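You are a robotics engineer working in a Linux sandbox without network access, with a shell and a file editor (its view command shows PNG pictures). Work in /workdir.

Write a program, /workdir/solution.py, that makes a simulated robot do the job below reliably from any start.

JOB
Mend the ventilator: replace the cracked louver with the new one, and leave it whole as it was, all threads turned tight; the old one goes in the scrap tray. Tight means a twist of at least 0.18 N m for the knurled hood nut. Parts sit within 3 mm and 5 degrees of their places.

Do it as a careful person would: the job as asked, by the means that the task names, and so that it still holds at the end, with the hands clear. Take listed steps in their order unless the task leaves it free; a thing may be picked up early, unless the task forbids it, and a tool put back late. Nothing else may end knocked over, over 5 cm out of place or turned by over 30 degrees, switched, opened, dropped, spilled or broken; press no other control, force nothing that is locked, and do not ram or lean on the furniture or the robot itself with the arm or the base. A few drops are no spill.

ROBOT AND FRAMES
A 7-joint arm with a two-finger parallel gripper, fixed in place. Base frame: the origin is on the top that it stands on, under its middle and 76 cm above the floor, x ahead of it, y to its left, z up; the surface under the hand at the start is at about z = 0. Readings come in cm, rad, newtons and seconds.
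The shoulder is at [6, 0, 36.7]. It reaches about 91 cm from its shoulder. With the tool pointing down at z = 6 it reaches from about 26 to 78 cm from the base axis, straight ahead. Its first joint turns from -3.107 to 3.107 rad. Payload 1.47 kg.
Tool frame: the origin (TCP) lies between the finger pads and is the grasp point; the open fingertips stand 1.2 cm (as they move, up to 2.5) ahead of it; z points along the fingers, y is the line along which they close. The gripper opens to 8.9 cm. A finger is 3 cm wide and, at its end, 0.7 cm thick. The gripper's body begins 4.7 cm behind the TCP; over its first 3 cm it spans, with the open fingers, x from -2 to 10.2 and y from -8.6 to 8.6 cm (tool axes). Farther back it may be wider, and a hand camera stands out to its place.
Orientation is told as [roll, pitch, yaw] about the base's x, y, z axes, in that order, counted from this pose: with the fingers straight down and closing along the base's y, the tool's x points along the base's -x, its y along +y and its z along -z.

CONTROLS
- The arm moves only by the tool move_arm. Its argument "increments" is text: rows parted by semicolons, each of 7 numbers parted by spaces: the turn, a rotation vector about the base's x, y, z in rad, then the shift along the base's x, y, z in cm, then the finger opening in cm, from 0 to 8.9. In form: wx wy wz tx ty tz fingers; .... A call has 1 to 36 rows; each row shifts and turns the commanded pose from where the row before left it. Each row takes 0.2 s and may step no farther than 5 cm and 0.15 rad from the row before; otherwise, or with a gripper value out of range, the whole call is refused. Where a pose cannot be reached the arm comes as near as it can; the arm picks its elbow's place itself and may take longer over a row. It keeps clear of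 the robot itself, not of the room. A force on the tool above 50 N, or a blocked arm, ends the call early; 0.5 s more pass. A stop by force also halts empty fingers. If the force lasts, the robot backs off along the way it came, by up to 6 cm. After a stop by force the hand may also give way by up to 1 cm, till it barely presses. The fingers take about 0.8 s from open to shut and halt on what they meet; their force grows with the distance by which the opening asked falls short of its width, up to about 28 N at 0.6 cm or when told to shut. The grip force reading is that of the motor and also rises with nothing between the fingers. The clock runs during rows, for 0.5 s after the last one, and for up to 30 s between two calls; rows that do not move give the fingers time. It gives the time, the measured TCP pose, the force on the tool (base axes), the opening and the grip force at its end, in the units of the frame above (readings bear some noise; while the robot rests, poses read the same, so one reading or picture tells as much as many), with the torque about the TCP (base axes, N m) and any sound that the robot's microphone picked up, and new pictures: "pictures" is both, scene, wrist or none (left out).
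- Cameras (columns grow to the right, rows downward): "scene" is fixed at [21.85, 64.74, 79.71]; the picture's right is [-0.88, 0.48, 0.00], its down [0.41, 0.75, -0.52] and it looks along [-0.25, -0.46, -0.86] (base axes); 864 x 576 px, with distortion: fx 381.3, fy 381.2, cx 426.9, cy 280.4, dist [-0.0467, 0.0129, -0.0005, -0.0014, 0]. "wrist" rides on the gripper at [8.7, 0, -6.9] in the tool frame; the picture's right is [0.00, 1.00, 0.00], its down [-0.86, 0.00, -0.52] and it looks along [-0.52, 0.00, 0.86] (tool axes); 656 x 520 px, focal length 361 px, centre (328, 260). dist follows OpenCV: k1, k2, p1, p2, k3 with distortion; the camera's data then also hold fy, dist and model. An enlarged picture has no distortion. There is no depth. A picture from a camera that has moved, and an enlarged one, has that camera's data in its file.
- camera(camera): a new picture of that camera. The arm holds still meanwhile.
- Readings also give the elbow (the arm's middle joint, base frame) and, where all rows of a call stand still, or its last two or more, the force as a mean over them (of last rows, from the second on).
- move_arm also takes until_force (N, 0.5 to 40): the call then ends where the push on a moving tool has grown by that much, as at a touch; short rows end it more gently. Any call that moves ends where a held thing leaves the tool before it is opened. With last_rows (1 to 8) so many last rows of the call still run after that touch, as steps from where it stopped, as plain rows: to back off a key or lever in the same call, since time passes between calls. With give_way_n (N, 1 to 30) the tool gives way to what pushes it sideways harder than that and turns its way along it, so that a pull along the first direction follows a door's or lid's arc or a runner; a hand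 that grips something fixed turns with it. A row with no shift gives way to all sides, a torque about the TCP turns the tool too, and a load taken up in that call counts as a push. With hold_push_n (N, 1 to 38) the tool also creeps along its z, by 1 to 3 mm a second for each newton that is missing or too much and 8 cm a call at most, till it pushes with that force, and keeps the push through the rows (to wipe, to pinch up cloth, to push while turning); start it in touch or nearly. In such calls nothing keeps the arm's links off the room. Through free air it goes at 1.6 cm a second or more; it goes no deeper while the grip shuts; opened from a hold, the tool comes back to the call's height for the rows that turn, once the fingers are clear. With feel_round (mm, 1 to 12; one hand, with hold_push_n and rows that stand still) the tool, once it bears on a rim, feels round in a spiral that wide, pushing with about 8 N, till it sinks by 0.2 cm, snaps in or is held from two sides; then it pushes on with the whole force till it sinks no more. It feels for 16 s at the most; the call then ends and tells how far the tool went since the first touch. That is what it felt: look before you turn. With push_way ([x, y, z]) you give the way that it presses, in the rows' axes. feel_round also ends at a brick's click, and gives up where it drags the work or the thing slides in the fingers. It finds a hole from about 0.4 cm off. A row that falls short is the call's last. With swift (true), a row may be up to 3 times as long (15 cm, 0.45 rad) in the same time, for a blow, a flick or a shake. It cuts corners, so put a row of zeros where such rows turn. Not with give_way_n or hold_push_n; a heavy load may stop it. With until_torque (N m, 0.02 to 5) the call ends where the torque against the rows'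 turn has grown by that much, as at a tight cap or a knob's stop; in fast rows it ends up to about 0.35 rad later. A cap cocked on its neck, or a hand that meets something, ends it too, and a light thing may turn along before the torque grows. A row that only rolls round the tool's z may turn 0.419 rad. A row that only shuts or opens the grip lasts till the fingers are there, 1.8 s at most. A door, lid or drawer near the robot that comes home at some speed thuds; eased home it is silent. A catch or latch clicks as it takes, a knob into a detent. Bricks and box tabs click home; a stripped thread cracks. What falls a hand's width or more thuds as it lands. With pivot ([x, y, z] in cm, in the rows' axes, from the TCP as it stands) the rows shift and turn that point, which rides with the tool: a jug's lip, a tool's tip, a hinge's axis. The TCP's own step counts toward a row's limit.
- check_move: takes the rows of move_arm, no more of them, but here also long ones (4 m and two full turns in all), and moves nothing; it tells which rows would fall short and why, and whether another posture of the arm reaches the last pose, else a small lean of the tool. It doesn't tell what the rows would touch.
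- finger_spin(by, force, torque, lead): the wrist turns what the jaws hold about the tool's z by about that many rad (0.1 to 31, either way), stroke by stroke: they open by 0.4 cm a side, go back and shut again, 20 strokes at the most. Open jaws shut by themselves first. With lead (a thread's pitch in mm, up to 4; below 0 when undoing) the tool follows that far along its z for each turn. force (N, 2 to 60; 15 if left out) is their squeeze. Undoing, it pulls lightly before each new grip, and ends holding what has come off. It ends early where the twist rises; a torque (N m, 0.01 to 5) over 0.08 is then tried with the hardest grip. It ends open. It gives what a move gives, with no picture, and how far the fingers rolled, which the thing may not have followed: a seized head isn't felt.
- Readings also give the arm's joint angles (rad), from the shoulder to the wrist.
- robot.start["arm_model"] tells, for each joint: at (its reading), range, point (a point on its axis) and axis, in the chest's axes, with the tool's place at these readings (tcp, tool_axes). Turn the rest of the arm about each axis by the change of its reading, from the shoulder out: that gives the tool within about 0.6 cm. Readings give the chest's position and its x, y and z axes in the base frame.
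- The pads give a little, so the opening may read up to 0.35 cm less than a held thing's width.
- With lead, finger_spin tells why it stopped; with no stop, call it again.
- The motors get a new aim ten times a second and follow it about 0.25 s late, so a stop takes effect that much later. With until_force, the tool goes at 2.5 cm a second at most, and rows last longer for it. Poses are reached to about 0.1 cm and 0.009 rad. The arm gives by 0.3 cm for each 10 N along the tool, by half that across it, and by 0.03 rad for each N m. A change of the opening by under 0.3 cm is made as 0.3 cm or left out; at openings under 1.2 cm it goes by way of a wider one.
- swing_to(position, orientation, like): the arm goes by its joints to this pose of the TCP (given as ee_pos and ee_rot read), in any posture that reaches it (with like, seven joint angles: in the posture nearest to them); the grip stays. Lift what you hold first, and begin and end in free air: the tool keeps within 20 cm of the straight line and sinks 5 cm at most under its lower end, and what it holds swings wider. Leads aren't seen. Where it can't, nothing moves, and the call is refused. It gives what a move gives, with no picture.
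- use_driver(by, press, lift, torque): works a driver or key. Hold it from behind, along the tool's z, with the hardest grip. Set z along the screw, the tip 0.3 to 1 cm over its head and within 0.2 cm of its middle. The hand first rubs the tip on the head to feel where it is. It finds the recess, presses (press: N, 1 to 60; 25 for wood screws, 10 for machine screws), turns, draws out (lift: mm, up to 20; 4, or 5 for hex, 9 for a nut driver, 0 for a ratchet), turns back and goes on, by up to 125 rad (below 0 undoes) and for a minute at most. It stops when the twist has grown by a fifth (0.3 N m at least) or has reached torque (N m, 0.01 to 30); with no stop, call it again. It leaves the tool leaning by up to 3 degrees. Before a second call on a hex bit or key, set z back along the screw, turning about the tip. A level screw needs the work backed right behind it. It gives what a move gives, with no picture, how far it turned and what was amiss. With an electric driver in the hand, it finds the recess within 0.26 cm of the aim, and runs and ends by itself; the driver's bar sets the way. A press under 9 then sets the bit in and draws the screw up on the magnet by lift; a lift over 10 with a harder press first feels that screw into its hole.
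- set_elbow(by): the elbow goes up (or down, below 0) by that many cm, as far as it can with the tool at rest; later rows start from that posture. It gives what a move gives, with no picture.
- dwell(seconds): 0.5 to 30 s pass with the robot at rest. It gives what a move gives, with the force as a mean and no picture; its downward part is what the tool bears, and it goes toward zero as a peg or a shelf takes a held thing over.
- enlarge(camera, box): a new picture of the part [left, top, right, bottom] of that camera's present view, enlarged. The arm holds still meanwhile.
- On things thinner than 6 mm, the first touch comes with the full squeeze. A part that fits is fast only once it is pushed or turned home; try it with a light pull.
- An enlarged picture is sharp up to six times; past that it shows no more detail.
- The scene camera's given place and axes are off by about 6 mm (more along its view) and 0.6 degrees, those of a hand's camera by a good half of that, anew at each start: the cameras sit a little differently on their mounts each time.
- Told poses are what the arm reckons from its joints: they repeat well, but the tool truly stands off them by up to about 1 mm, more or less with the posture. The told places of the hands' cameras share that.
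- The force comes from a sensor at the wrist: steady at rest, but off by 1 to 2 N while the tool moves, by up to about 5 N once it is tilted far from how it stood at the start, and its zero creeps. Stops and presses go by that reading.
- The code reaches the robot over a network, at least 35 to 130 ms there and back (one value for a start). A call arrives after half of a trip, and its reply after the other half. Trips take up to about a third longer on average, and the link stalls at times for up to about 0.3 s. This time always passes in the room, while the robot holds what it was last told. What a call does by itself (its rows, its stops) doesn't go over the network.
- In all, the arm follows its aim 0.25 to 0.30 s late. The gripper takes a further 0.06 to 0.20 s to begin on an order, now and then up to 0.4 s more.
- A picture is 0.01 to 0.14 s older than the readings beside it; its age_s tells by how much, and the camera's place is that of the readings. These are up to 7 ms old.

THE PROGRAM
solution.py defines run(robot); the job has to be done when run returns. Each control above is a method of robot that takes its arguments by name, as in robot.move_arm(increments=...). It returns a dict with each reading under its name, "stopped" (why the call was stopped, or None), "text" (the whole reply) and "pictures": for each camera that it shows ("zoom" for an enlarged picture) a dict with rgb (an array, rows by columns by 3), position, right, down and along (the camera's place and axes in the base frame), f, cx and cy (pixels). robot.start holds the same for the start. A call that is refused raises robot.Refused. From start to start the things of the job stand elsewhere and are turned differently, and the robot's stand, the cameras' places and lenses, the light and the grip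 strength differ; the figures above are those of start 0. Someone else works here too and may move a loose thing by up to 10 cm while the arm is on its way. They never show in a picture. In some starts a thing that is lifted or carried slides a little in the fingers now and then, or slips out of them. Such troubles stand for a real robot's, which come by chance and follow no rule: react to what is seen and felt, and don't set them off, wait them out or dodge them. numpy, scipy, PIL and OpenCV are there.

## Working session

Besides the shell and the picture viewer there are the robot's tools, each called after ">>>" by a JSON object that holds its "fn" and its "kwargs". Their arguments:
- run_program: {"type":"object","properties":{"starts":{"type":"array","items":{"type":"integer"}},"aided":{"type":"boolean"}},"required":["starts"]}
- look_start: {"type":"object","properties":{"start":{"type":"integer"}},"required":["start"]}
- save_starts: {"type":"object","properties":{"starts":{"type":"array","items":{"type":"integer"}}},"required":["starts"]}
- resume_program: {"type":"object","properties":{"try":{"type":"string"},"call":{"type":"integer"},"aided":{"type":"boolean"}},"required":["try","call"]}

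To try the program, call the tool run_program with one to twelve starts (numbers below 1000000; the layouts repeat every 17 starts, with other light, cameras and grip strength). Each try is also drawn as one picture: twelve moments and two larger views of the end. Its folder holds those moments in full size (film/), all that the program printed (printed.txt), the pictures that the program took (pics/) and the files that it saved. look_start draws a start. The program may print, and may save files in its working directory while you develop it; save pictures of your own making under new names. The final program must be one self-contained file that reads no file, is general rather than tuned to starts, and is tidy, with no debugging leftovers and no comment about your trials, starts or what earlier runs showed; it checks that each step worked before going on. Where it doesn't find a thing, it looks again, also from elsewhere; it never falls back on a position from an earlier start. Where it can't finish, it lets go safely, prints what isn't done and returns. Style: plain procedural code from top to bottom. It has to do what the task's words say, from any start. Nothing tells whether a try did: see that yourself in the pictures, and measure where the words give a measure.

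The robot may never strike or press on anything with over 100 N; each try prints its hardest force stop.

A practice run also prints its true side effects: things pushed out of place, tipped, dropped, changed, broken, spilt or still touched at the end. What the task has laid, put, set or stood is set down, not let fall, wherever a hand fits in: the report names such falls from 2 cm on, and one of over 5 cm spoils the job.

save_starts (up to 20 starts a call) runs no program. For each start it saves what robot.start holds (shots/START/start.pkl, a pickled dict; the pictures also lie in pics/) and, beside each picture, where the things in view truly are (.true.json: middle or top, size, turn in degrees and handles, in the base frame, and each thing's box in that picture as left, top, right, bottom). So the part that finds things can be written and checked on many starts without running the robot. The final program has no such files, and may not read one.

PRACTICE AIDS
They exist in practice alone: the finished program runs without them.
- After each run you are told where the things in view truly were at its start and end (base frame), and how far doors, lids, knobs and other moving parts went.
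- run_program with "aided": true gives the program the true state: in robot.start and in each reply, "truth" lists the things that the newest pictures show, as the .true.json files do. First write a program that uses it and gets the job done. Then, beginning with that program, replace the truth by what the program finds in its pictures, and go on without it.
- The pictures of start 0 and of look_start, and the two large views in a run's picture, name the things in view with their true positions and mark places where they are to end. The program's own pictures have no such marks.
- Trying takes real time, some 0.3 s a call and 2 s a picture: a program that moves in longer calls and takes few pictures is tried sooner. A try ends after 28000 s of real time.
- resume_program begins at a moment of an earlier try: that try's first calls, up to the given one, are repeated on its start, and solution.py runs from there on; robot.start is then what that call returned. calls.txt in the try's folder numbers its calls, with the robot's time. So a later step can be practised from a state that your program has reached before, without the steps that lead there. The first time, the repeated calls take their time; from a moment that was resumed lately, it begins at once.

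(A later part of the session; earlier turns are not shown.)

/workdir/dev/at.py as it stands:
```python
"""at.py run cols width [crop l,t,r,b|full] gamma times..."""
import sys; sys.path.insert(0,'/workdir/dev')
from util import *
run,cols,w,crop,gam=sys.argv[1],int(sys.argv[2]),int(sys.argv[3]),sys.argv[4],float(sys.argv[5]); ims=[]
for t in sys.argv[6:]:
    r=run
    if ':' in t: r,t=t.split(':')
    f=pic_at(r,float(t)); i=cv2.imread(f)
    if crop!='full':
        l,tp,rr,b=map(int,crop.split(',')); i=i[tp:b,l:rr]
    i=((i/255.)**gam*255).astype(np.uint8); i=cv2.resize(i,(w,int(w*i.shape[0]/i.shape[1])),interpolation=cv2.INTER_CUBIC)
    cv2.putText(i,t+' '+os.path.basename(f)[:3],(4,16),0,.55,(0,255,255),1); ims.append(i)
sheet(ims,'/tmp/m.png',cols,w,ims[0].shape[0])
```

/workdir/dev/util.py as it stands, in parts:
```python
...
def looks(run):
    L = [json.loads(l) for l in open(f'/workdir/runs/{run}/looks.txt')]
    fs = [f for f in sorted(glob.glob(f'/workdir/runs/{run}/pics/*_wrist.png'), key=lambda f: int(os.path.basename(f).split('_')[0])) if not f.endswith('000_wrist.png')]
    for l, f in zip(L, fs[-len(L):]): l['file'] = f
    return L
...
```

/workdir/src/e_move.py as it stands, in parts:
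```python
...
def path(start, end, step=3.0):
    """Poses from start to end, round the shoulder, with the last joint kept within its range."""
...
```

```bash
cd /workdir; grep -v 'held?' runs/018_start114/log.txt | cut -c1-220 | awk '$1>295'
```

```text
297 held new louver 0.78 [0.11 -0.00 2.91] [-0.00 -0.00 -1.00]
297 pole [49.33 22.18 0.00 0.00] 0.85
305 find rod new louver [0.00 0.00] 0.11
310 pole [49.31 22.20 -0.01 -0.03] 0.79
310 on rod new louver 0.92 12.59
310 STEP hood put_on
316 part hood 0.69 0.99 [22.05 38.01 0.00] [0.00 0.00 1.00]
323 held hood 0.73 [-0.01 -0.00 4.31] [-0.00 -0.00 -1.00]
329 held hood 0.68 [-0.01 -0.00 4.31] [-0.00 -0.00 -1.00]
329 pole [49.33 22.18 -0.01 -0.02] 0.89
336 find rod hood [0.00 0.00] 0.11
340 pole [49.31 22.21 -0.01 0.04] 0.89
340 on rod hood 0.84 15.31
340 STEP nut put_on
344 part nut 0.69 0.93 [35.96 35.99 0.00] [0.00 0.00 1.00]
352 held nut 0.92 [0.04 0.00 2.79] [0.00 0.00 -1.00]
358 held nut 0.65 [0.04 0.00 2.80] [-0.00 -0.00 -1.00]
358 pole [49.38 22.15 -0.02 0.05] 0.90
363 find rod nut [0.00 0.00] 0.06
369 pole [49.39 22.17 -0.05 0.02] 0.73
369 on rod nut 0.48 19.16
404 pole [49.39 22.21 -0.04 0.01] 0.74
404 on rod nut 0.45 18.90
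438 pole [49.39 22.21 -0.02 0.03] 0.76
438 on rod nut 0.44 18.64
438 TROUBLE the nut is not on the rod [49.40 22.25 21.36] 5.00 None
454 pole [49.32 22.24 -0.01 0.07] 0.75
454 on rod nut 0.93 18.69
454 on rod nut 1.00 18.71
454 on rod nut 1.00 18.65
457 pole [49.36 22.27 0.01 0.00] 0.80
457 on rod nut 0.75 18.64
494 pole [49.37 22.27 0.05 -0.01] 0.76
494 on rod nut 0.63 18.92
531 pole [49.36 22.29 0.02 0.02] 0.75
531 on rod nut 0.64 19.19
542 held nut 0.59 [0.00 -0.00 2.75] [-0.00 -0.00 -1.00]
544 held nut 0.66 [0.00 -0.00 2.75] [-0.00 0.00 -1.00]
544 pole [49.40 22.22 -0.01 0.04] 0.86
549 find rod nut [0.00 0.00] 0.01
564 pole [49.39 22.19 0.00 0.05] 0.79
564 on rod nut 0.49 19.11
598 pole [49.39 22.24 0.00 0.04] 0.79
598 on rod nut 0.53 18.82
635 pole [49.41 22.23 -0.00 0.06] 0.75
635 on rod nut 0.44 18.56
635 TROUBLE the nut is not on the rod [49.41 22.27 21.43] 5.00 None
651 pole [49.39 22.27 -0.01 0.05] 0.79
651 on rod nut 0.97 18.56
651 on rod nut 1.00 18.79
651 on rod nut 1.00 18.57
654 pole [49.38 22.30 0.02 0.02] 0.82
654 on rod nut 0.69 18.56
690 pole [49.40 22.31 0.03 0.01] 0.74
690 on rod nut 0.62 18.83
726 pole [49.38 22.34 0.04 0.01] 0.74
726 on rod nut 0.60 19.10
737 held nut 0.68 [0.00 0.00 2.81] [0.00 0.00 -1.00]
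741 held nut 0.63 [0.00 0.00 2.80] [0.00 0.00 -1.00]
741 pole [49.42 22.25 -0.00 0.05] 0.89
746 find rod nut [0.00 0.00] -0.04
762 pole [49.42 22.29 -0.03 0.01] 0.78
762 on rod nut 0.51 19.10
796 pole [49.42 22.27 -0.03 0.01] 0.78
796 on rod nut 0.49 18.83
834 pole [49.40 22.30 -0.02 0.01] 0.78
834 on rod nut 0.48 18.56
855 tight 0.19 -1.19 -1.46 [-0.40 -0.60 0.30] 3.40 28.10
856 tight 0.23 -1.14 -1.51 [0.60 -0.10 -0.20] 3.40 28.00
857 tight 0.17 -1.09 -1.56 [0.50 0.40 -0.50] 3.40 27.70
858 tight 0.29 -1.04 -1.60 [1.10 0.40 -0.40] 3.40 28.10
859 tight 0.28 -0.99 -1.66 [0.00 -0.10 -0.40] 3.36 28.10
860 tight 0.17 -0.94 -1.71 [0.70 0.50 -0.20] 3.36 27.80
861 tight 0.16 -0.89 -1.76 [0.50 0.50 -0.60] 3.32 27.90
862 tight 0.35 -0.84 -1.81 [0.40 -0.10 -0.30] 3.32 27.70
866 pole [49.34 22.31 -0.01 0.00] 0.84
866 on rod nut 0.83 18.50
```

```bash
cd /workdir; for s in 108 109 110 111 112 113 115 116 117; do echo == $s; grep -h 'find rod\|tight' runs/018_start$s/log.txt | awk '/find rod/{printf "%s:%s ", $4, $NF} /tight/{printf "| %s y%s o%s f%s ", $3,$5,$(NF-1),$NF}'; echo; done; grep -h 'park \[' runs/018_*/log.txt | awk '{printf "%s/%s ", $(NF-1), $NF}'
```

```text
== 108
new:0.09 hood:0.04 nut:0.27 nut:0.27 nut:-0.01 | 0.20 y-1.27 o3.33 f27.90 | 0.21 y-1.32 o3.33 f28.80 | 0.11 y-1.37 o3.33 f28.50 | 0.24 y-1.42 o3.33 f27.90 | 0.36 y-1.46 o3.33 f28.30 
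== 109
new:0.24 hood:0.07 nut:-0.05 | 0.24 y-2.08 o3.35 f27.70 | 0.22 y-2.12 o3.35 f27.00 | 0.36 y-2.17 o3.35 f28.00 
== 110
new:0.08 hood:0.06 nut:-0.01 | 0.14 y-0.30 o3.40 f27.90 | 0.22 y-0.35 o3.40 f28.00 | 0.27 y-0.39 o3.40 f27.90 | 0.32 y-0.44 o3.40 f27.80 | 0.37 y-0.49 o3.40 f28.00 
== 111
new:0.08 hood:0.05 nut:0.04 | 0.15 y-1.36 o3.36 f28.30 | 0.15 y-1.40 o3.36 f27.90 | 0.23 y-1.45 o3.36 f27.80 | 0.25 y-1.50 o3.36 f28.10 | 0.27 y-1.55 o3.36 f26.80 | 0.40 y-1.60 o3.36 f28.00 
== 112
new:7.03 new:0.05 hood:0.05 nut:0.05 | 0.25 y-2.34 o3.36 f27.20 | 0.28 y-2.39 o3.36 f27.90 | 0.19 y-2.44 o3.36 f27.20 | 0.28 y-2.49 o3.36 f27.60 | 0.40 y-2.53 o3.40 f28.00 
== 113
new:0.11 hood:0.04 nut:0.02 | 0.22 y-1.13 o3.40 f28.00 | 0.27 y-1.18 o3.40 f27.60 | 0.32 y-1.22 o3.40 f28.10 | 0.37 y-1.27 o3.40 f28.20 
== 115
new:7.05 new:0.04 hood:0.05 nut:0.03 | 0.32 y-1.31 o3.28 f27.60 | 0.35 y-1.36 o3.28 f27.60 
== 116
new:0.05 hood:0.05 nut:0.07 | 0.19 y-1.06 o3.39 f24.30 | 0.25 y-1.11 o3.39 f24.20 | 0.30 y-1.16 o3.39 f24.90 | 0.37 y-1.20 o3.39 f24.90 
== 117
new:0.08 hood:0.07 nut:0.28 nut:0.33 nut:0.03 | 0.18 y-1.12 o3.37 f28.10 | 0.21 y-1.17 o3.37 f27.80 | 0.13 y-1.22 o3.32 f27.60 | 0.27 y-1.27 o3.32 f28.20 | 0.22 y-1.31 o3.32 f28.30 | 0.28 y-1.36 o3.32 f28.00 | 0.37 y-1.41 o3.28 f27.90 
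1.00/0.01 0.55/0.00 1.00/0.00 0.59/16.41 0.60/0.02 1.00/0.00 0.56/2.30 1.00/0.05 0.50/10.18 0.50/0.04 1.00/0.03 0.55/5.66 0.54/0.29 1.00/0.00 0.54/0.61 0.92/0.18 1.00/0.02 0.54/5.41 0.53/0.08 1.00/33.21 1.00/6.15 1.00/0.01 1.00/0.00 0.53/0.00 1.00/0.00 0.51/0.00 1.00/0.00 0.54/0.61 0.81/0.01 
```

```bash
cd /workdir; grep -v 'held?' runs/018_start114/log.txt | cut -c1-220 | awk '$1<200'; python3 - <<'EOF'
import sys; sys.path.insert(0,'/workdir/dev')
from util import *
for l in looks('018_start114')[4:14]: print(l['t'],l['ee_pos'],l['ee_rot'])
EOF
python3 dev/at.py 018_start114 4 450 150,40,510,420 0.7 30 38 74 108 145 180 340 369 438 457 654 866
```

```text
30 mount [49.33 21.97 -0.28 -0.20 0.06 -0.00 -0.00 0.01 0.00 0.00] 0.90
30 pole [49.35 21.97 -0.00 0.00] 0.84
30 tray [54.97 42.30 0.00] 0.79 0.98
30 new louver 0.81 [new louver [28.12 21.77 0.00] [0.00 0.00 1.00]]
30 STEP nut park
40 pole [49.33 22.00 -0.01 -0.01] 0.83
40 on rod nut 0.72 18.45
78 pole [49.34 21.93 0.01 0.01] 0.73
78 on rod nut 0.69 18.76
112 pole [49.32 21.97 0.02 0.00] 0.73
112 on rod nut 0.67 19.01
150 pole [49.34 21.99 -0.04 -0.02] 0.79
150 on rod nut 0.66 19.19
161 held nut 0.64 [-0.00 0.00 2.56] [-0.00 -0.00 -1.00]
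166 park [36.00 36.00 0.00] 1.00 0.02
172 set down nut 0.04
176 part nut 0.67 0.94 [35.95 35.99 0.00] [0.00 0.00 1.00]
176 STEP hood park
180 pole [49.33 22.23 -0.04 -0.09] 0.88
190 held hood 0.74 [-0.10 0.00 4.32] [0.00 -0.00 -1.00]
195 park [38.00 50.00 0.00] 0.54 5.41
198 park [22.00 38.00 0.00] 0.53 0.08
23.5 [49.36, 21.88, 26.05] [0.002, 0.0, 2.039]
30.0 [49.37, 21.96, 26.08] [0.002, -0.002, -1.098]
39.9 [49.35, 21.93, 25.5] [-0.002, -0.002, 1.316]
77.6 [49.31, 21.99, 21.67] [0.002, 0.003, 1.314]
112.2 [49.37, 21.98, 21.8] [0.0, 0.003, 1.311]
149.9 [49.21, 22.06, 22.12] [0.005, -0.002, 1.311]
160.7 [49.38, 22.03, 26.05] [-0.002, 0.003, -0.373]
166.4 [36.04, 36.04, 14.62] [0.002, -0.002, -2.269]
175.5 [35.92, 35.95, 7.58] [0.002, 0.002, -2.261]
180.0 [49.39, 22.03, 24.5] [-0.004, 0.002, -2.667]
```

View /tmp/m.png

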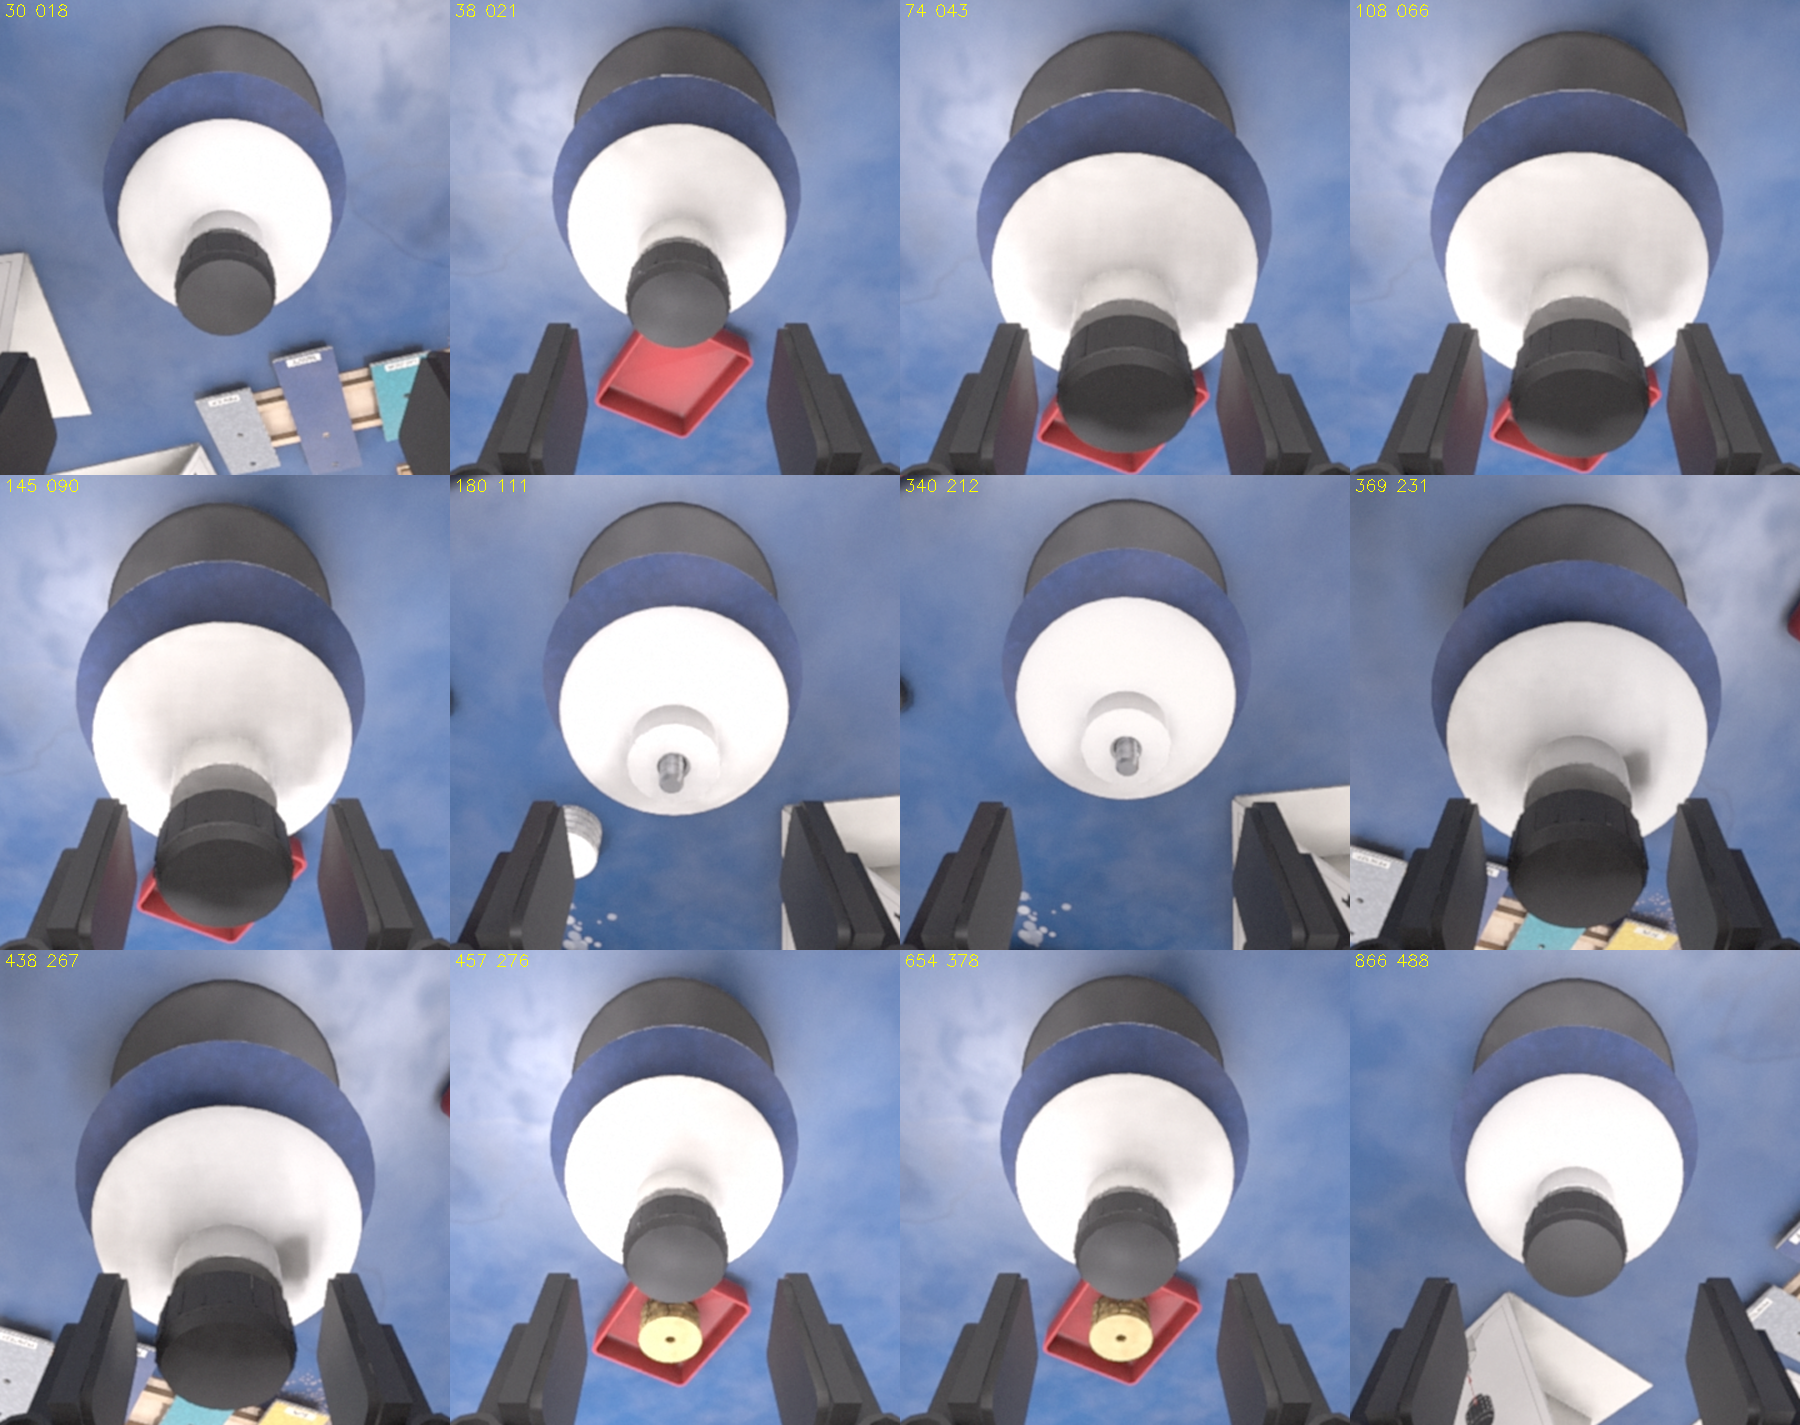

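```bash
cd /workdir; awk '$2>36 && $2<62 || $2>138 && $2<162 || $2>175 && $2<181' runs/018_start114/calls.txt | tr '\n' ';'; printf 'def run(robot):\n    print(robot.start["clock"], robot.start["wrist_torque"], robot.start["ft_force"])\n' > solution.py
```

```text
15 39.1 s move_arm;16 39.9 s move_arm;17 42.5 s move_arm;18 45.1 s move_arm;19 46.7 s move_arm;20 49.8 s move_arm;21 52.2 s move_arm;22 55.5 s move_arm;23 56.3 s move_arm;24 58.2 s move_arm;25 61.4 s move_arm;64 139.4 s move_arm;65 142.7 s move_arm;66 144.3 s move_arm;67 145.7 s move_arm;68 149.1 s move_arm;69 149.9 s move_arm;70 150.9 s move_arm;71 152.7 s move_arm;72 155.9 s move_arm;73 157.8 s move_arm;74 158.8 s move_arm;75 159.8 s move_arm;76 160.7 s move_arm;84 175.5 s move_arm;85 179.1 s move_arm;86 180.0 s move_arm;87 180.9 s move_arm;
```

>>> {"fn": "resume_program", "kwargs": {"try": "018_start114", "call": 30}}

```text
start 114: the program ran to its end; ended at 72 s after 0 calls; force stops 0; side effects: wj hood nut is still touched; picture: runs/019_start114/film.png
truly, at the start (base frame, cm): cover pole middle [49.3, 21.9, 9.9], turned -120.0 degrees; louver middle [28.1, 21.6, 1.7], turned -66.0 degrees; rain hood middle [49.3, 21.9, 16.9], turned -120.0 degrees; knurled hood nut middle [49.3, 21.9, 19.7], turned -120.0 degrees; cracked louver middle [49.3, 21.9, 14.2], turned -120.0 degrees; scrap tray top [54.8, 42.1, 0.4], turned -135.0 degrees; cover pole leaflet middle [27.1, -13.5, 13.3], turned -146.0 degrees; grey canvas swatch middle [64.5, -4.1, 1.5], turned 135.0 degrees
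truly, at the end (base frame, cm): cover pole middle [49.3, 21.9, 9.9], turned -120.0 degrees; louver middle [28.1, 21.6, 1.7], turned -66.0 degrees; rain hood middle [49.3, 21.9, 16.9], turned -119.0 degrees; knurled hood nut middle [49.3, 21.9, 19.9], turned -49.0 degrees; cracked louver middle [49.3, 21.9, 14.2], turned -119.0 degrees; scrap tray top [54.8, 42.1, 0.4], turned -135.0 degrees; scrap tray middle [54.8, 42.1, 1.4], turned -135.0 degrees; blue canvas swatch middle [70.5, 1.9, 1.5], turned 135.0 degrees; grey canvas swatch middle [64.5, -4.1, 1.5], turned 135.0 degrees; swatch rest middle [73.5, 4.9, 0.7], turned 135.0 degrees; teal canvas swatch middle [76.5, 7.9, 1.5], turned 135.0 degrees; yellow canvas swatch middle [82.5, 13.9, 1.5], turned 135.0 degrees; cover pole leaflet middle [27.1, -13.5, 13.3], turned -146.0 degrees
72.1 [0.07, -0.15, -0.03] [1.7, -2.5, -1.0]
```

>>> {"fn": "resume_program", "kwargs": {"try": "018_start114", "call": 66}}

```text
start 114: the program ran to its end; ended at 144 s after 0 calls; force stops 0; side effects: wj hood nut is still touched; picture: runs/020_start114/film.png
truly, at the start (base frame, cm): cover pole middle [49.3, 21.9, 9.9], turned -120.0 degrees; louver middle [28.1, 21.6, 1.7], turned -66.0 degrees; rain hood middle [49.3, 21.9, 16.9], turned -120.0 degrees; knurled hood nut middle [49.3, 21.9, 19.7], turned -120.0 degrees; cracked louver middle [49.3, 21.9, 14.2], turned -120.0 degrees; scrap tray top [54.8, 42.1, 0.4], turned -135.0 degrees; cover pole leaflet middle [27.1, -13.5, 13.3], turned -146.0 degrees; grey canvas swatch middle [64.5, -4.1, 1.5], turned 135.0 degrees
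truly, at the end (base frame, cm): cover pole middle [49.3, 21.9, 9.9], turned -119.0 degrees; louver middle [28.1, 21.6, 1.7], turned -66.0 degrees; rain hood middle [49.3, 21.9, 16.9], turned -119.0 degrees; knurled hood nut middle [49.2, 21.9, 20.7], turned 92.0 degrees; cracked louver middle [49.3, 21.9, 14.2], turned -119.0 degrees; scrap tray top [54.8, 42.1, 0.4], turned -135.0 degrees; scrap tray middle [54.8, 42.1, 1.4], turned -135.0 degrees; blue canvas swatch middle [70.5, 1.9, 1.5], turned 135.0 degrees; grey canvas swatch middle [64.5, -4.1, 1.5], turned 135.0 degrees; swatch rest middle [73.5, 4.9, 0.7], turned 135.0 degrees; teal canvas swatch middle [76.5, 7.9, 1.5], turned 135.0 degrees; yellow canvas swatch middle [82.5, 13.9, 1.5], turned 135.0 degrees; cover pole leaflet middle [27.1, -13.5, 13.3], turned -146.0 degrees
144.3 [-0.04, 0.0, -0.01] [1.3, -0.7, -0.6]
```

>>> {"fn": "resume_program", "kwargs": {"try": "018_start114", "call": 72}}

```text
start 114: the program ran to its end; ended at 156 s after 0 calls; force stops 0; side effects: wj hood nut is still touched; picture: runs/021_start114/film.png
truly, at the start (base frame, cm): cover pole middle [49.3, 21.9, 9.9], turned -120.0 degrees; louver middle [28.1, 21.6, 1.7], turned -66.0 degrees; rain hood middle [49.3, 21.9, 16.9], turned -120.0 degrees; knurled hood nut middle [49.3, 21.9, 19.7], turned -120.0 degrees; cracked louver middle [49.3, 21.9, 14.2], turned -120.0 degrees; scrap tray top [54.8, 42.1, 0.4], turned -135.0 degrees; cover pole leaflet middle [27.1, -13.5, 13.3], turned -146.0 degrees; grey canvas swatch middle [64.5, -4.1, 1.5], turned 135.0 degrees
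truly, at the end (base frame, cm): cover pole middle [49.3, 22.2, 9.9], turned 14.0 degrees; louver middle [28.1, 21.6, 1.7], turned -66.0 degrees; rain hood middle [49.2, 22.1, 16.9], turned 9.0 degrees; knurled hood nut middle [49.3, 22.2, 20.5], turned -157.0 degrees; cracked louver middle [49.3, 22.1, 14.2], turned 12.0 degrees; scrap tray top [54.8, 42.1, 0.4], turned -135.0 degrees; scrap tray middle [54.8, 42.1, 1.4], turned -135.0 degrees; blue canvas swatch middle [70.5, 1.9, 1.5], turned 135.0 degrees; grey canvas swatch middle [64.5, -4.1, 1.5], turned 135.0 degrees; swatch rest middle [73.5, 4.9, 0.7], turned 135.0 degrees; teal canvas swatch middle [76.5, 7.9, 1.5], turned 135.0 degrees; yellow canvas swatch middle [82.5, 13.9, 1.5], turned 135.0 degrees; cover pole leaflet middle [27.1, -13.5, 13.3], turned -146.0 degrees
155.9 [0.15, 0.12, -0.05] [0.0, 2.6, -0.1]
```

```bash
cd /workdir && ls && wc -l src/*.py dev/*.py && cat src/a_head.py src/b_vision.py
```

```text
dev
pics
runs
shots
solution.py
src
start0
   132 src/a_head.py
   243 src/b_vision.py
   106 src/c_find.py
   139 src/d_room.py
   127 src/e_move.py
   312 src/f_sight.py
   432 src/g_job.py
   147 dev/aided.py
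   141 dev/aided_lib.py
    13 dev/at.py
   106 dev/base.py
     4 dev/build.py
    14 dev/ed.py
    49 dev/log.py
    11 dev/mont.py
    18 dev/resume.py
    24 dev/t_cal.py
    15 dev/t_cal2.py
    24 dev/t_grip.py
    12 dev/t_like.py
    34 dev/t_room.py
    39 dev/t_shape.py
    31 dev/t_shape2.py
    63 dev/util.py
    28 dev/x_entry.py
    69 dev/x_nut.py
    37 dev/x_nut2.py
    20 dev/x_survey.py
  2390 total
"""Mend the ventilator: nut and hood off, cracked louver into the scrap tray, new louver on,
hood on, nut on and tight.  Lengths are in cm, angles in rad, all in the base frame."""
import cv2
import numpy as np
from scipy import ndimage
from scipy.spatial import cKDTree
from scipy.spatial.transform import Rotation

UP = np.array([0.0, 0.0, 1.0])
DOWN = np.diag([-1.0, 1.0, -1.0])       # the tool's axes at yaw 0
SHOULDER = np.array([6.0, 0.0, 36.7])

# The parts are solids of revolution.  "shape" is the (radius, height) profile from the foot up,
# "creases" are circles that show as edges inside the outline, "rests" are the tilts at which a
# part can lie still, "width" is what the fingers grip at the height "waist", "grip" is the height
# of the TCP over the part's foot when they do, and "seat" is the foot's height on the ventilator.
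LOUVER = dict(shape=[(0, 0), (2.7, 0), (2.7, 3.4), (0, 3.4)],
              creases=[(2.7, 3.4), (0.52, 3.36), (2.7, 0), (0.52, 0.04)],
              rests=[0, np.pi / 2, np.pi], width=5.4, grip=2.95, waist=1.7, seat=12.5)
PARTS = {
    'pole': dict(shape=[(0, 0), (7, 0), (7, 0.9), (6.7, 1.2), (2, 1.2), (1.7, 3.5), (1.3, 3.5),
                        (1.3, 11.6), (4, 11.6), (5.1, 12.25), (5.8, 12.25), (5.8, 12.5), (0.4, 12.5),
                        (0.4, 19.6), (0.3, 19.7), (0, 19.7)],
                 creases=[], colour='black'),
    'new louver': dict(LOUVER, colour='white'),
    'cracked louver': dict(LOUVER, colour='ochre'),
    'hood': dict(shape=[(0, 0), (4.5, 0), (4.32, 0.55), (3.2, 1.4), (1.6, 1.8), (1.6, 3.2), (0, 3.2)],
                 creases=[(1.6, 3.2), (0.52, 3.16)], colour='white',
                 rests=[0, 2.37, np.pi], width=3.2, grip=4.35, waist=2.5, seat=15.3),
    'nut': dict(shape=[(0, 0), (1, 0), (1, 0.6), (1.6, 0.6), (1.66, 0.85), (1.66, 1.9), (1.49, 2.3), (0, 2.3)],
                creases=[(1.49, 2.3), (0.42, 0.02)], colour='black',
                rests=[0, np.pi / 4, np.pi / 2, np.pi], width=3.35, grip=2.8, waist=1.35, seat=18.5),
}
ASSEMBLY = ['cracked louver', 'hood', 'nut']
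PLATE = 12.5
ROD_TOP = 19.7
NUT_LOOSE = 19.2                        # the nut's foot where it rests on the start of the thread
LEAD = 0.125 / (2 * np.pi)              # the thread's rise for each rad
SWING = 2.3                             # the last joint turns from -SWING to SWING in a stroke
TIGHT = 0.35                            # N m; well over the 0.18 asked
PITCHES = (-0.45, 0.9)                  # how far the tool can lean near the table, camera down and up

S = {}                                  # what the program knows while it runs


# ---------------------------------------------------------------- geometry

def wrap(angle):
    return (angle + np.pi) % (2 * np.pi) - np.pi


def unit(v):
    return v / (np.linalg.norm(v, axis=-1, keepdims=True) + 1e-12)


def at(p, z):
    return np.array([p[0], p[1], z], float)


def apart(p, q):
    return float(np.hypot(p[0] - q[0], p[1] - q[1]))


def heading(angle):
    return np.array([np.cos(angle), np.sin(angle), 0.0])


def bearing(p, origin=SHOULDER):
    return np.arctan2(p[1] - origin[1], p[0] - origin[0])


def turn_by(vector):
    return Rotation.from_rotvec(vector).as_matrix()


def turn_between(a, b):
    return Rotation.from_matrix(b @ a.T).as_rotvec()


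def upright(yaw):
    return turn_by(UP * yaw) @ DOWN


def yaw_of(axes):
    return np.arctan2(-axes[0, 1], axes[1, 1])


def twist_of(position, axes):
    """About where the arm's last joint stands in this pose."""
    return wrap(np.pi + bearing(position) - yaw_of(axes))


def twisted(position, twist, pitch=0.0):
    """The tool's axes with the last joint at about this twist; a pitch raises the camera."""
    return upright(np.pi + bearing(position) - twist) @ turn_by([0.0, pitch, 0.0])


def frame(axis):
    """Axes whose z is the given direction."""
    x = unit(np.cross([0.0, 1.0, 0.0] if abs(axis[2]) > 0.75 else UP, axis))
    return np.column_stack([x, np.cross(axis, x), axis])


def lean(axis):
    return float(np.arccos(np.clip(axis[2], -1, 1)))


def height(name):
    return PARTS[name]['shape'][-1][1]


def radius(name):
    return max(r for r, _ in PARTS[name]['shape'])


def tip_reach(opening):
    """How far the fingertips stand ahead of the TCP."""
    return np.sqrt(5.5 ** 2 - (opening / 2 - 0.9) ** 2) - 3.0


def inside(points, solid, margin=0.0):
    """Which points lie in a solid, given as (name, foot, axis), grown by the margin."""
    name, foot, axis = solid
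    r, z = np.array(PARTS[name]['shape'][1:-1], float).T
    d = points - foot
    h = d @ axis
    across = np.sqrt(np.maximum((d * d).sum(-1) - h * h, 0))
    z = z + 1e-6 * np.arange(len(z))
    limit = np.max([np.interp(h + s, z, r) for s in np.linspace(-1, 1, 5) * max(margin, 0)], 0)
    return (h > -margin) & (h < z[-1] + margin) & (across < limit + margin)


# ---------------------------------------------------------------- pictures

def camera_of(picture):
    axes = np.column_stack([picture[k] for k in ('right', 'down', 'along')])
    return np.array(picture['position'], float), Rotation.from_matrix(axes).as_matrix()


def make_view(camera):
    """The newest picture of a camera, with its colour maps and the hand as it stood."""
    picture, wrist = S['reading']['pictures'][camera], camera == 'wrist'
    rgb = cv2.GaussianBlur(np.asarray(picture['rgb'], np.float32), (0, 0), 0.8)
    red, green, blue = cv2.split(cv2.GaussianBlur(rgb, (0, 0), 0.8))
    blueness = (blue - red) / (blue + red + 20)
    warmth = (red - green) / (red + green + 20)
    value = np.maximum(np.maximum(red, green), blue)

    def ramp(x, low, high):
        return np.clip((x - low) / (high - low), 0, 1)

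    grey = ramp(np.abs(blueness), 0.2, 0.1)
    colours = {
        'table': ramp(blueness, 0.12, 0.22) * ramp(warmth, 0.0, -0.02) * ramp(blue - red, 14, 26),
        'white': ramp(np.abs(blueness), 0.14, 0.05) * ramp(value, 90, 190),
        'black': np.maximum(grey, ramp(value, 50, 30)) * ramp(value, 150, 100),
        'red': ramp(warmth, 0.1, 0.2) * ramp(green - blue, 30, 15),
        'ochre': ramp((green - blue) / (green + blue + 20), 0.04, 0.12) * ramp(warmth, 0.22, 0.16),
    }
    return dict(rgb=rgb, colours=colours, wrist=wrist, camera=camera_of(picture),
                f=np.array([picture['f'], picture.get('fy', picture['f'])], float),
                centre=np.array([picture['cx'], picture['cy']], float), dist=picture.get('dist'),
                tcp=S['tcp'], tool=S['tool'], opening=S['reading']['opening'],
                held=held_solid() if wrist and S['held'] else None)


def eye(view, mount=None):
    """Place and axes of the camera.  The mount holds the hand camera's errors: a shift and a turn
    on the gripper, and a tilt of the whole hand against its told pose."""
    if not view['wrist']:
        return view['camera']
    mount = S['mount'] if mount is None else mount
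    position, axes = S['hand camera']
    tool = turn_by(at(mount[6:], 0)) @ view['tool']
    return view['tcp'] + tool @ (position + mount[:3]), tool @ axes @ turn_by(mount[3:6])


def project(view, points, mount=None):
    position, axes = eye(view, mount)
    d = (points - position) @ axes
    xy = d[..., :2] / np.maximum(d[..., 2:], 1e-3)
    xy = np.clip(xy, -3, 3)
    if view['dist'] is not None:
        k1, k2, p1, p2, k3 = view['dist']
        x, y = xy[..., 0], xy[..., 1]
        q = np.minimum(x * x + y * y, 2.5)
        s = 1 + q * (k1 + q * (k2 + q * k3))
        xy = np.stack([x * s + 2 * p1 * x * y + p2 * (q + 2 * x * x),
                       y * s + 2 * p2 * x * y + p1 * (q + 2 * y * y)], -1)
    return xy * view['f'] + view['centre'] - 0.5


def sample(image, pixels):
    shape = pixels.shape[:-1]
    flat = pixels.reshape(-1, 2).astype(np.float32)
    flat = np.concatenate([flat, np.zeros((-len(flat) % 1024, 2), np.float32)]).reshape(-1, 1024, 2)
    values = cv2.remap(image, flat[..., 0], flat[..., 1], cv2.INTER_LINEAR)
    return values.reshape(-1, *image.shape[2:])[:int(np.prod(shape))].reshape(shape + image.shape[2:])


def in_picture(view, pixels, border=2):
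    size = np.array(view['rgb'].shape[1::-1])
    return np.all((pixels > border) & (pixels < size - 1 - border), -1)


def in_fingers(view, points):
    x, y, z = np.moveaxis((points - view['tcp']) @ view['tool'], -1, 0)
    back = tip_reach(view['opening']) + 0.15 - z
    out = np.abs(y) - view['opening'] / 2
    return (back > 0) & (back < 8) & (np.abs(x) < 1.7) & (out > -0.08) \
        & (out < 0.95 + np.clip(back - 0.8, 0, 3.5))


def visible(view, points, solids):
    """Which points the camera sees past the solids and the fingers."""
    position = eye(view)[0]
    way = unit(position - points)[:, None]
    seen = in_picture(view, project(view, points), 4)
    for solid in solids:
        middle = solid[1] + solid[2] * height(solid[0]) / 2
        size = np.hypot(radius(solid[0]), height(solid[0]) / 2)
        steps = ((middle - points) * way[:, 0]).sum(-1)[:, None] + np.arange(-size, size, 0.2)
        hits = inside(points[:, None] + way * steps[..., None], solid, -0.04)
        seen &= ~(hits & (steps > 0.15)).any(1)
    if view['wrist']:
        steps = np.arange(4, 16, 0.2)[:, None]
        near = np.linalg.norm(position - points, axis=1)[:, None] > steps.T
        seen &= ~(in_fingers(view, position - way * steps) & near).any(1)
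    return seen


def edges_of(view, solid, others):
    """Visible edge points of a solid in its own axes, with their normals in the picture
    and a flag for those on the outline."""
    name, foot, axis = solid
    axes = frame(axis)
    camera = (eye(view)[0] - foot) @ axes
    shape = np.array(PARTS[name]['shape'], float)
    slopes = np.diff(shape, axis=0)
    normals = unit(np.column_stack([slopes[:, 1], -slopes[:, 0]]))
    points, tangents, outline = [], [], []

    def circle(r, z):
        a = np.linspace(0, 2 * np.pi, int(24 + 12 * r), endpoint=False)
        out = np.column_stack([np.cos(a), np.sin(a), 0 * a])
        return out, out * r + UP * z

    def facing(normal, out, p):
        return ((out * normal[0] + UP * normal[1]) * (camera - p)).sum(1) > 0

    def add(p, tangent, flag):
        points.append(p)
        tangents.append(tangent)
        outline.append(np.full(len(p), flag))

    for i in range(1, len(shape) - 1):
        if slopes[i - 1, 0] * slopes[i, 1] > slopes[i - 1, 1] * slopes[i, 0]:
            out, p = circle(*shape[i])
            before, after = facing(normals[i - 1], out, p), facing(normals[i], out, p)
            add(p[before != after], np.cross(UP, out[before != after]), True)
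            if tuple(shape[i]) in PARTS[name]['creases']:
                add(p[before & after], np.cross(UP, out[before & after]), False)
    for r, z in PARTS[name]['creases']:
        if r < 1 and (camera[2] - z) * (z - height(name) / 2) > 0:
            out, p = circle(r, z)
            add(p, np.cross(UP, out), False)
    for (r, z), slope, normal in zip(shape, slopes, normals):
        cosine = (r - (camera[2] - z) * normal[1] / max(normal[0], 1e-6)) / np.hypot(*camera[:2])
        if abs(cosine) < 1 and slope[1] > 0.5:
            for side in (-1, 1):
                out = heading(np.arctan2(camera[1], camera[0]) + side * np.arccos(cosine))
                along = out * slope[0] + UP * slope[1]
                t = np.linspace(0.1, 0.9, int(2 + 2.5 * slope[1]))[:, None]
                add(out * r + UP * z + t * along, unit(along) + 0 * t, True)
    points, tangents, outline = map(np.concatenate, (points, tangents, outline))
    world = foot + points @ axes.T
    keep = visible(view, world, [solid] + others)
    world = world[keep]
    step = unit(project(view, world + 0.01 * tangents[keep] @ axes.T) - project(view, world))
    return points[keep], step[:, ::-1] * [1, -1], outline[keep]


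def contrast(view, pixels, normals, offsets):
    """Strength of the colour step across each edge point, at offsets along its normal."""
    line = pixels[:, None] + normals[:, None] * offsets[:, None]
    step = sample(view['rgb'], line + normals[:, None]) - sample(view['rgb'], line - normals[:, None])
    return np.linalg.norm(step, axis=-1) * in_picture(view, line)


def nearest_edges(view, pixels, normals, reach):
    """Offset of the picture's edge from each point, and how far it can be trusted."""
    offsets = np.linspace(-reach - 1, reach + 1, 41)
    strength = contrast(view, pixels, normals, offsets)
    peaks = (strength[:, 1:-1] >= strength[:, :-2]) & (strength[:, 1:-1] > strength[:, 2:])
    merit = peaks * np.sqrt(strength[:, 1:-1]) * np.exp(-(offsets[1:-1] / (reach + 1)) ** 2)
    best = merit.argmax(1) + 1
    rows = np.arange(len(best))
    left, peak, right = (strength[rows, best + k] for k in (-1, 0, 1))
    shift = np.clip(0.5 * (left - right) / np.minimum(left + right - 2 * peak, -1e-6), -1, 1)
    trust = peaks[rows, best - 1] * np.clip((peak - 4) / 16, 0, 1)
    return offsets[best] + shift * (offsets[1] - offsets[0]), trust


def model_edges(view, solids, others, gap):
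    """Edge points of each solid; creases within gap pixels of an outline are left out."""
    edges = [edges_of(view, s, solids[:k] + solids[k + 1:] + list(others)) for k, s in enumerate(solids)]
    pixels = [project(view, s[1] + e[0] @ frame(s[2]).T) for s, e in zip(solids, edges)]
    outline = np.concatenate([p[e[2]] for p, e in zip(pixels, edges)] + [np.full((1, 2), -1e3)])
    tree = cKDTree(outline)
    keep = [e[2] | (tree.query(p)[0] > gap) for p, e in zip(pixels, edges)]
    return [(k, e[0][m], e[1][m], p[m]) for k, (e, p, m) in enumerate(zip(edges, pixels, keep)) if m.any()]


def fit(views, model, start, spread, reaches, others=(), calibrate=False):
    """Fits model(numbers), a list of solids, to the edges in the views.  With calibrate the
    last eight numbers are the camera's mount.  Gives the numbers and the share of the edges
    that were found in place."""
    start, spread = np.array(start, float), np.array(spread, float)
    numbers = start.copy()

    def errors(x):
        rows, solids = [], model(x)
        for view, k, points, normals, target in matches:
            _, foot, axis = solids[k]
            pixels = project(view, foot + points @ frame(axis).T, x[-8:] if calibrate else None)
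            rows.append(((pixels - target) * normals).sum(1))
        return np.concatenate(rows)

    for reach in reaches:
        matches, trust = [], []
        for view in views:
            for k, points, normals, pixels in model_edges(view, model(numbers), others, reach + 4):
                offset, weight = nearest_edges(view, pixels, normals, reach)
                matches.append((view, k, points, normals, pixels + normals * offset[:, None]))
                trust.append(weight)
        if sum(map(len, trust)) < 15:
            return numbers, 0.0
        trust = np.concatenate(trust)
        error = errors(numbers)
        slope = np.column_stack([(errors(numbers + d) - error) / 0.01 for d in np.diag(0.01 * spread)])
        step = np.zeros(len(numbers))
        for scale in np.array([2, 1, 0.5, 0.25, 0.25, 0.25]) * reach:
            weight = trust / (1 + ((error + slope @ step) / scale) ** 2) ** 2
            step = -np.linalg.solve((slope.T * weight) @ slope + np.eye(len(step)),
                                    (slope.T * weight) @ error + (numbers - start) / spread)
        numbers = numbers + step * spread
        if calibrate:
            S['mount'] = numbers[-8:]
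    return numbers, float(np.mean(trust * (np.abs(errors(numbers)) < 0.4 * reaches[-1] + 0.3)))


def best_shift(views, solids, span, others=()):
    """The level shift of the solids, up to span, that lays their edges best on the pictures',
    and how well it does."""
    line = np.linspace(-span, span, 2 * int(span / 0.15) + 1)
    shifts = np.stack(np.meshgrid(line, line, [0.0]), -1).reshape(-1, 3)
    score, count = np.zeros(len(shifts)), 10
    for view in views:
        for k, points, normals, _ in model_edges(view, solids, others, 5):
            pixels = project(view, solids[k][1] + points[::2] @ frame(solids[k][2]).T + shifts[:, None])
            across = 1.5 * normals[::2]
            step = sample(view['rgb'], pixels + across) - sample(view['rgb'], pixels - across)
            step = np.linalg.norm(step, axis=-1) * in_picture(view, pixels)
            score += (step / (step + 30)).sum(1)
            count += step.shape[1]
    return shifts[score.argmax()], score.max() / count


def stack(centre, names, play=(0, 0)):
    """The pole at centre with the named parts on it; all but the nut have play on the rod."""
    return [('pole', at(centre, 0), UP)] + \
        [(n, at(centre, S['nut foot']) if n == 'nut' else at(centre, 0) + at(play, PARTS[n]['seat']), UP)
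         for n in names]
```

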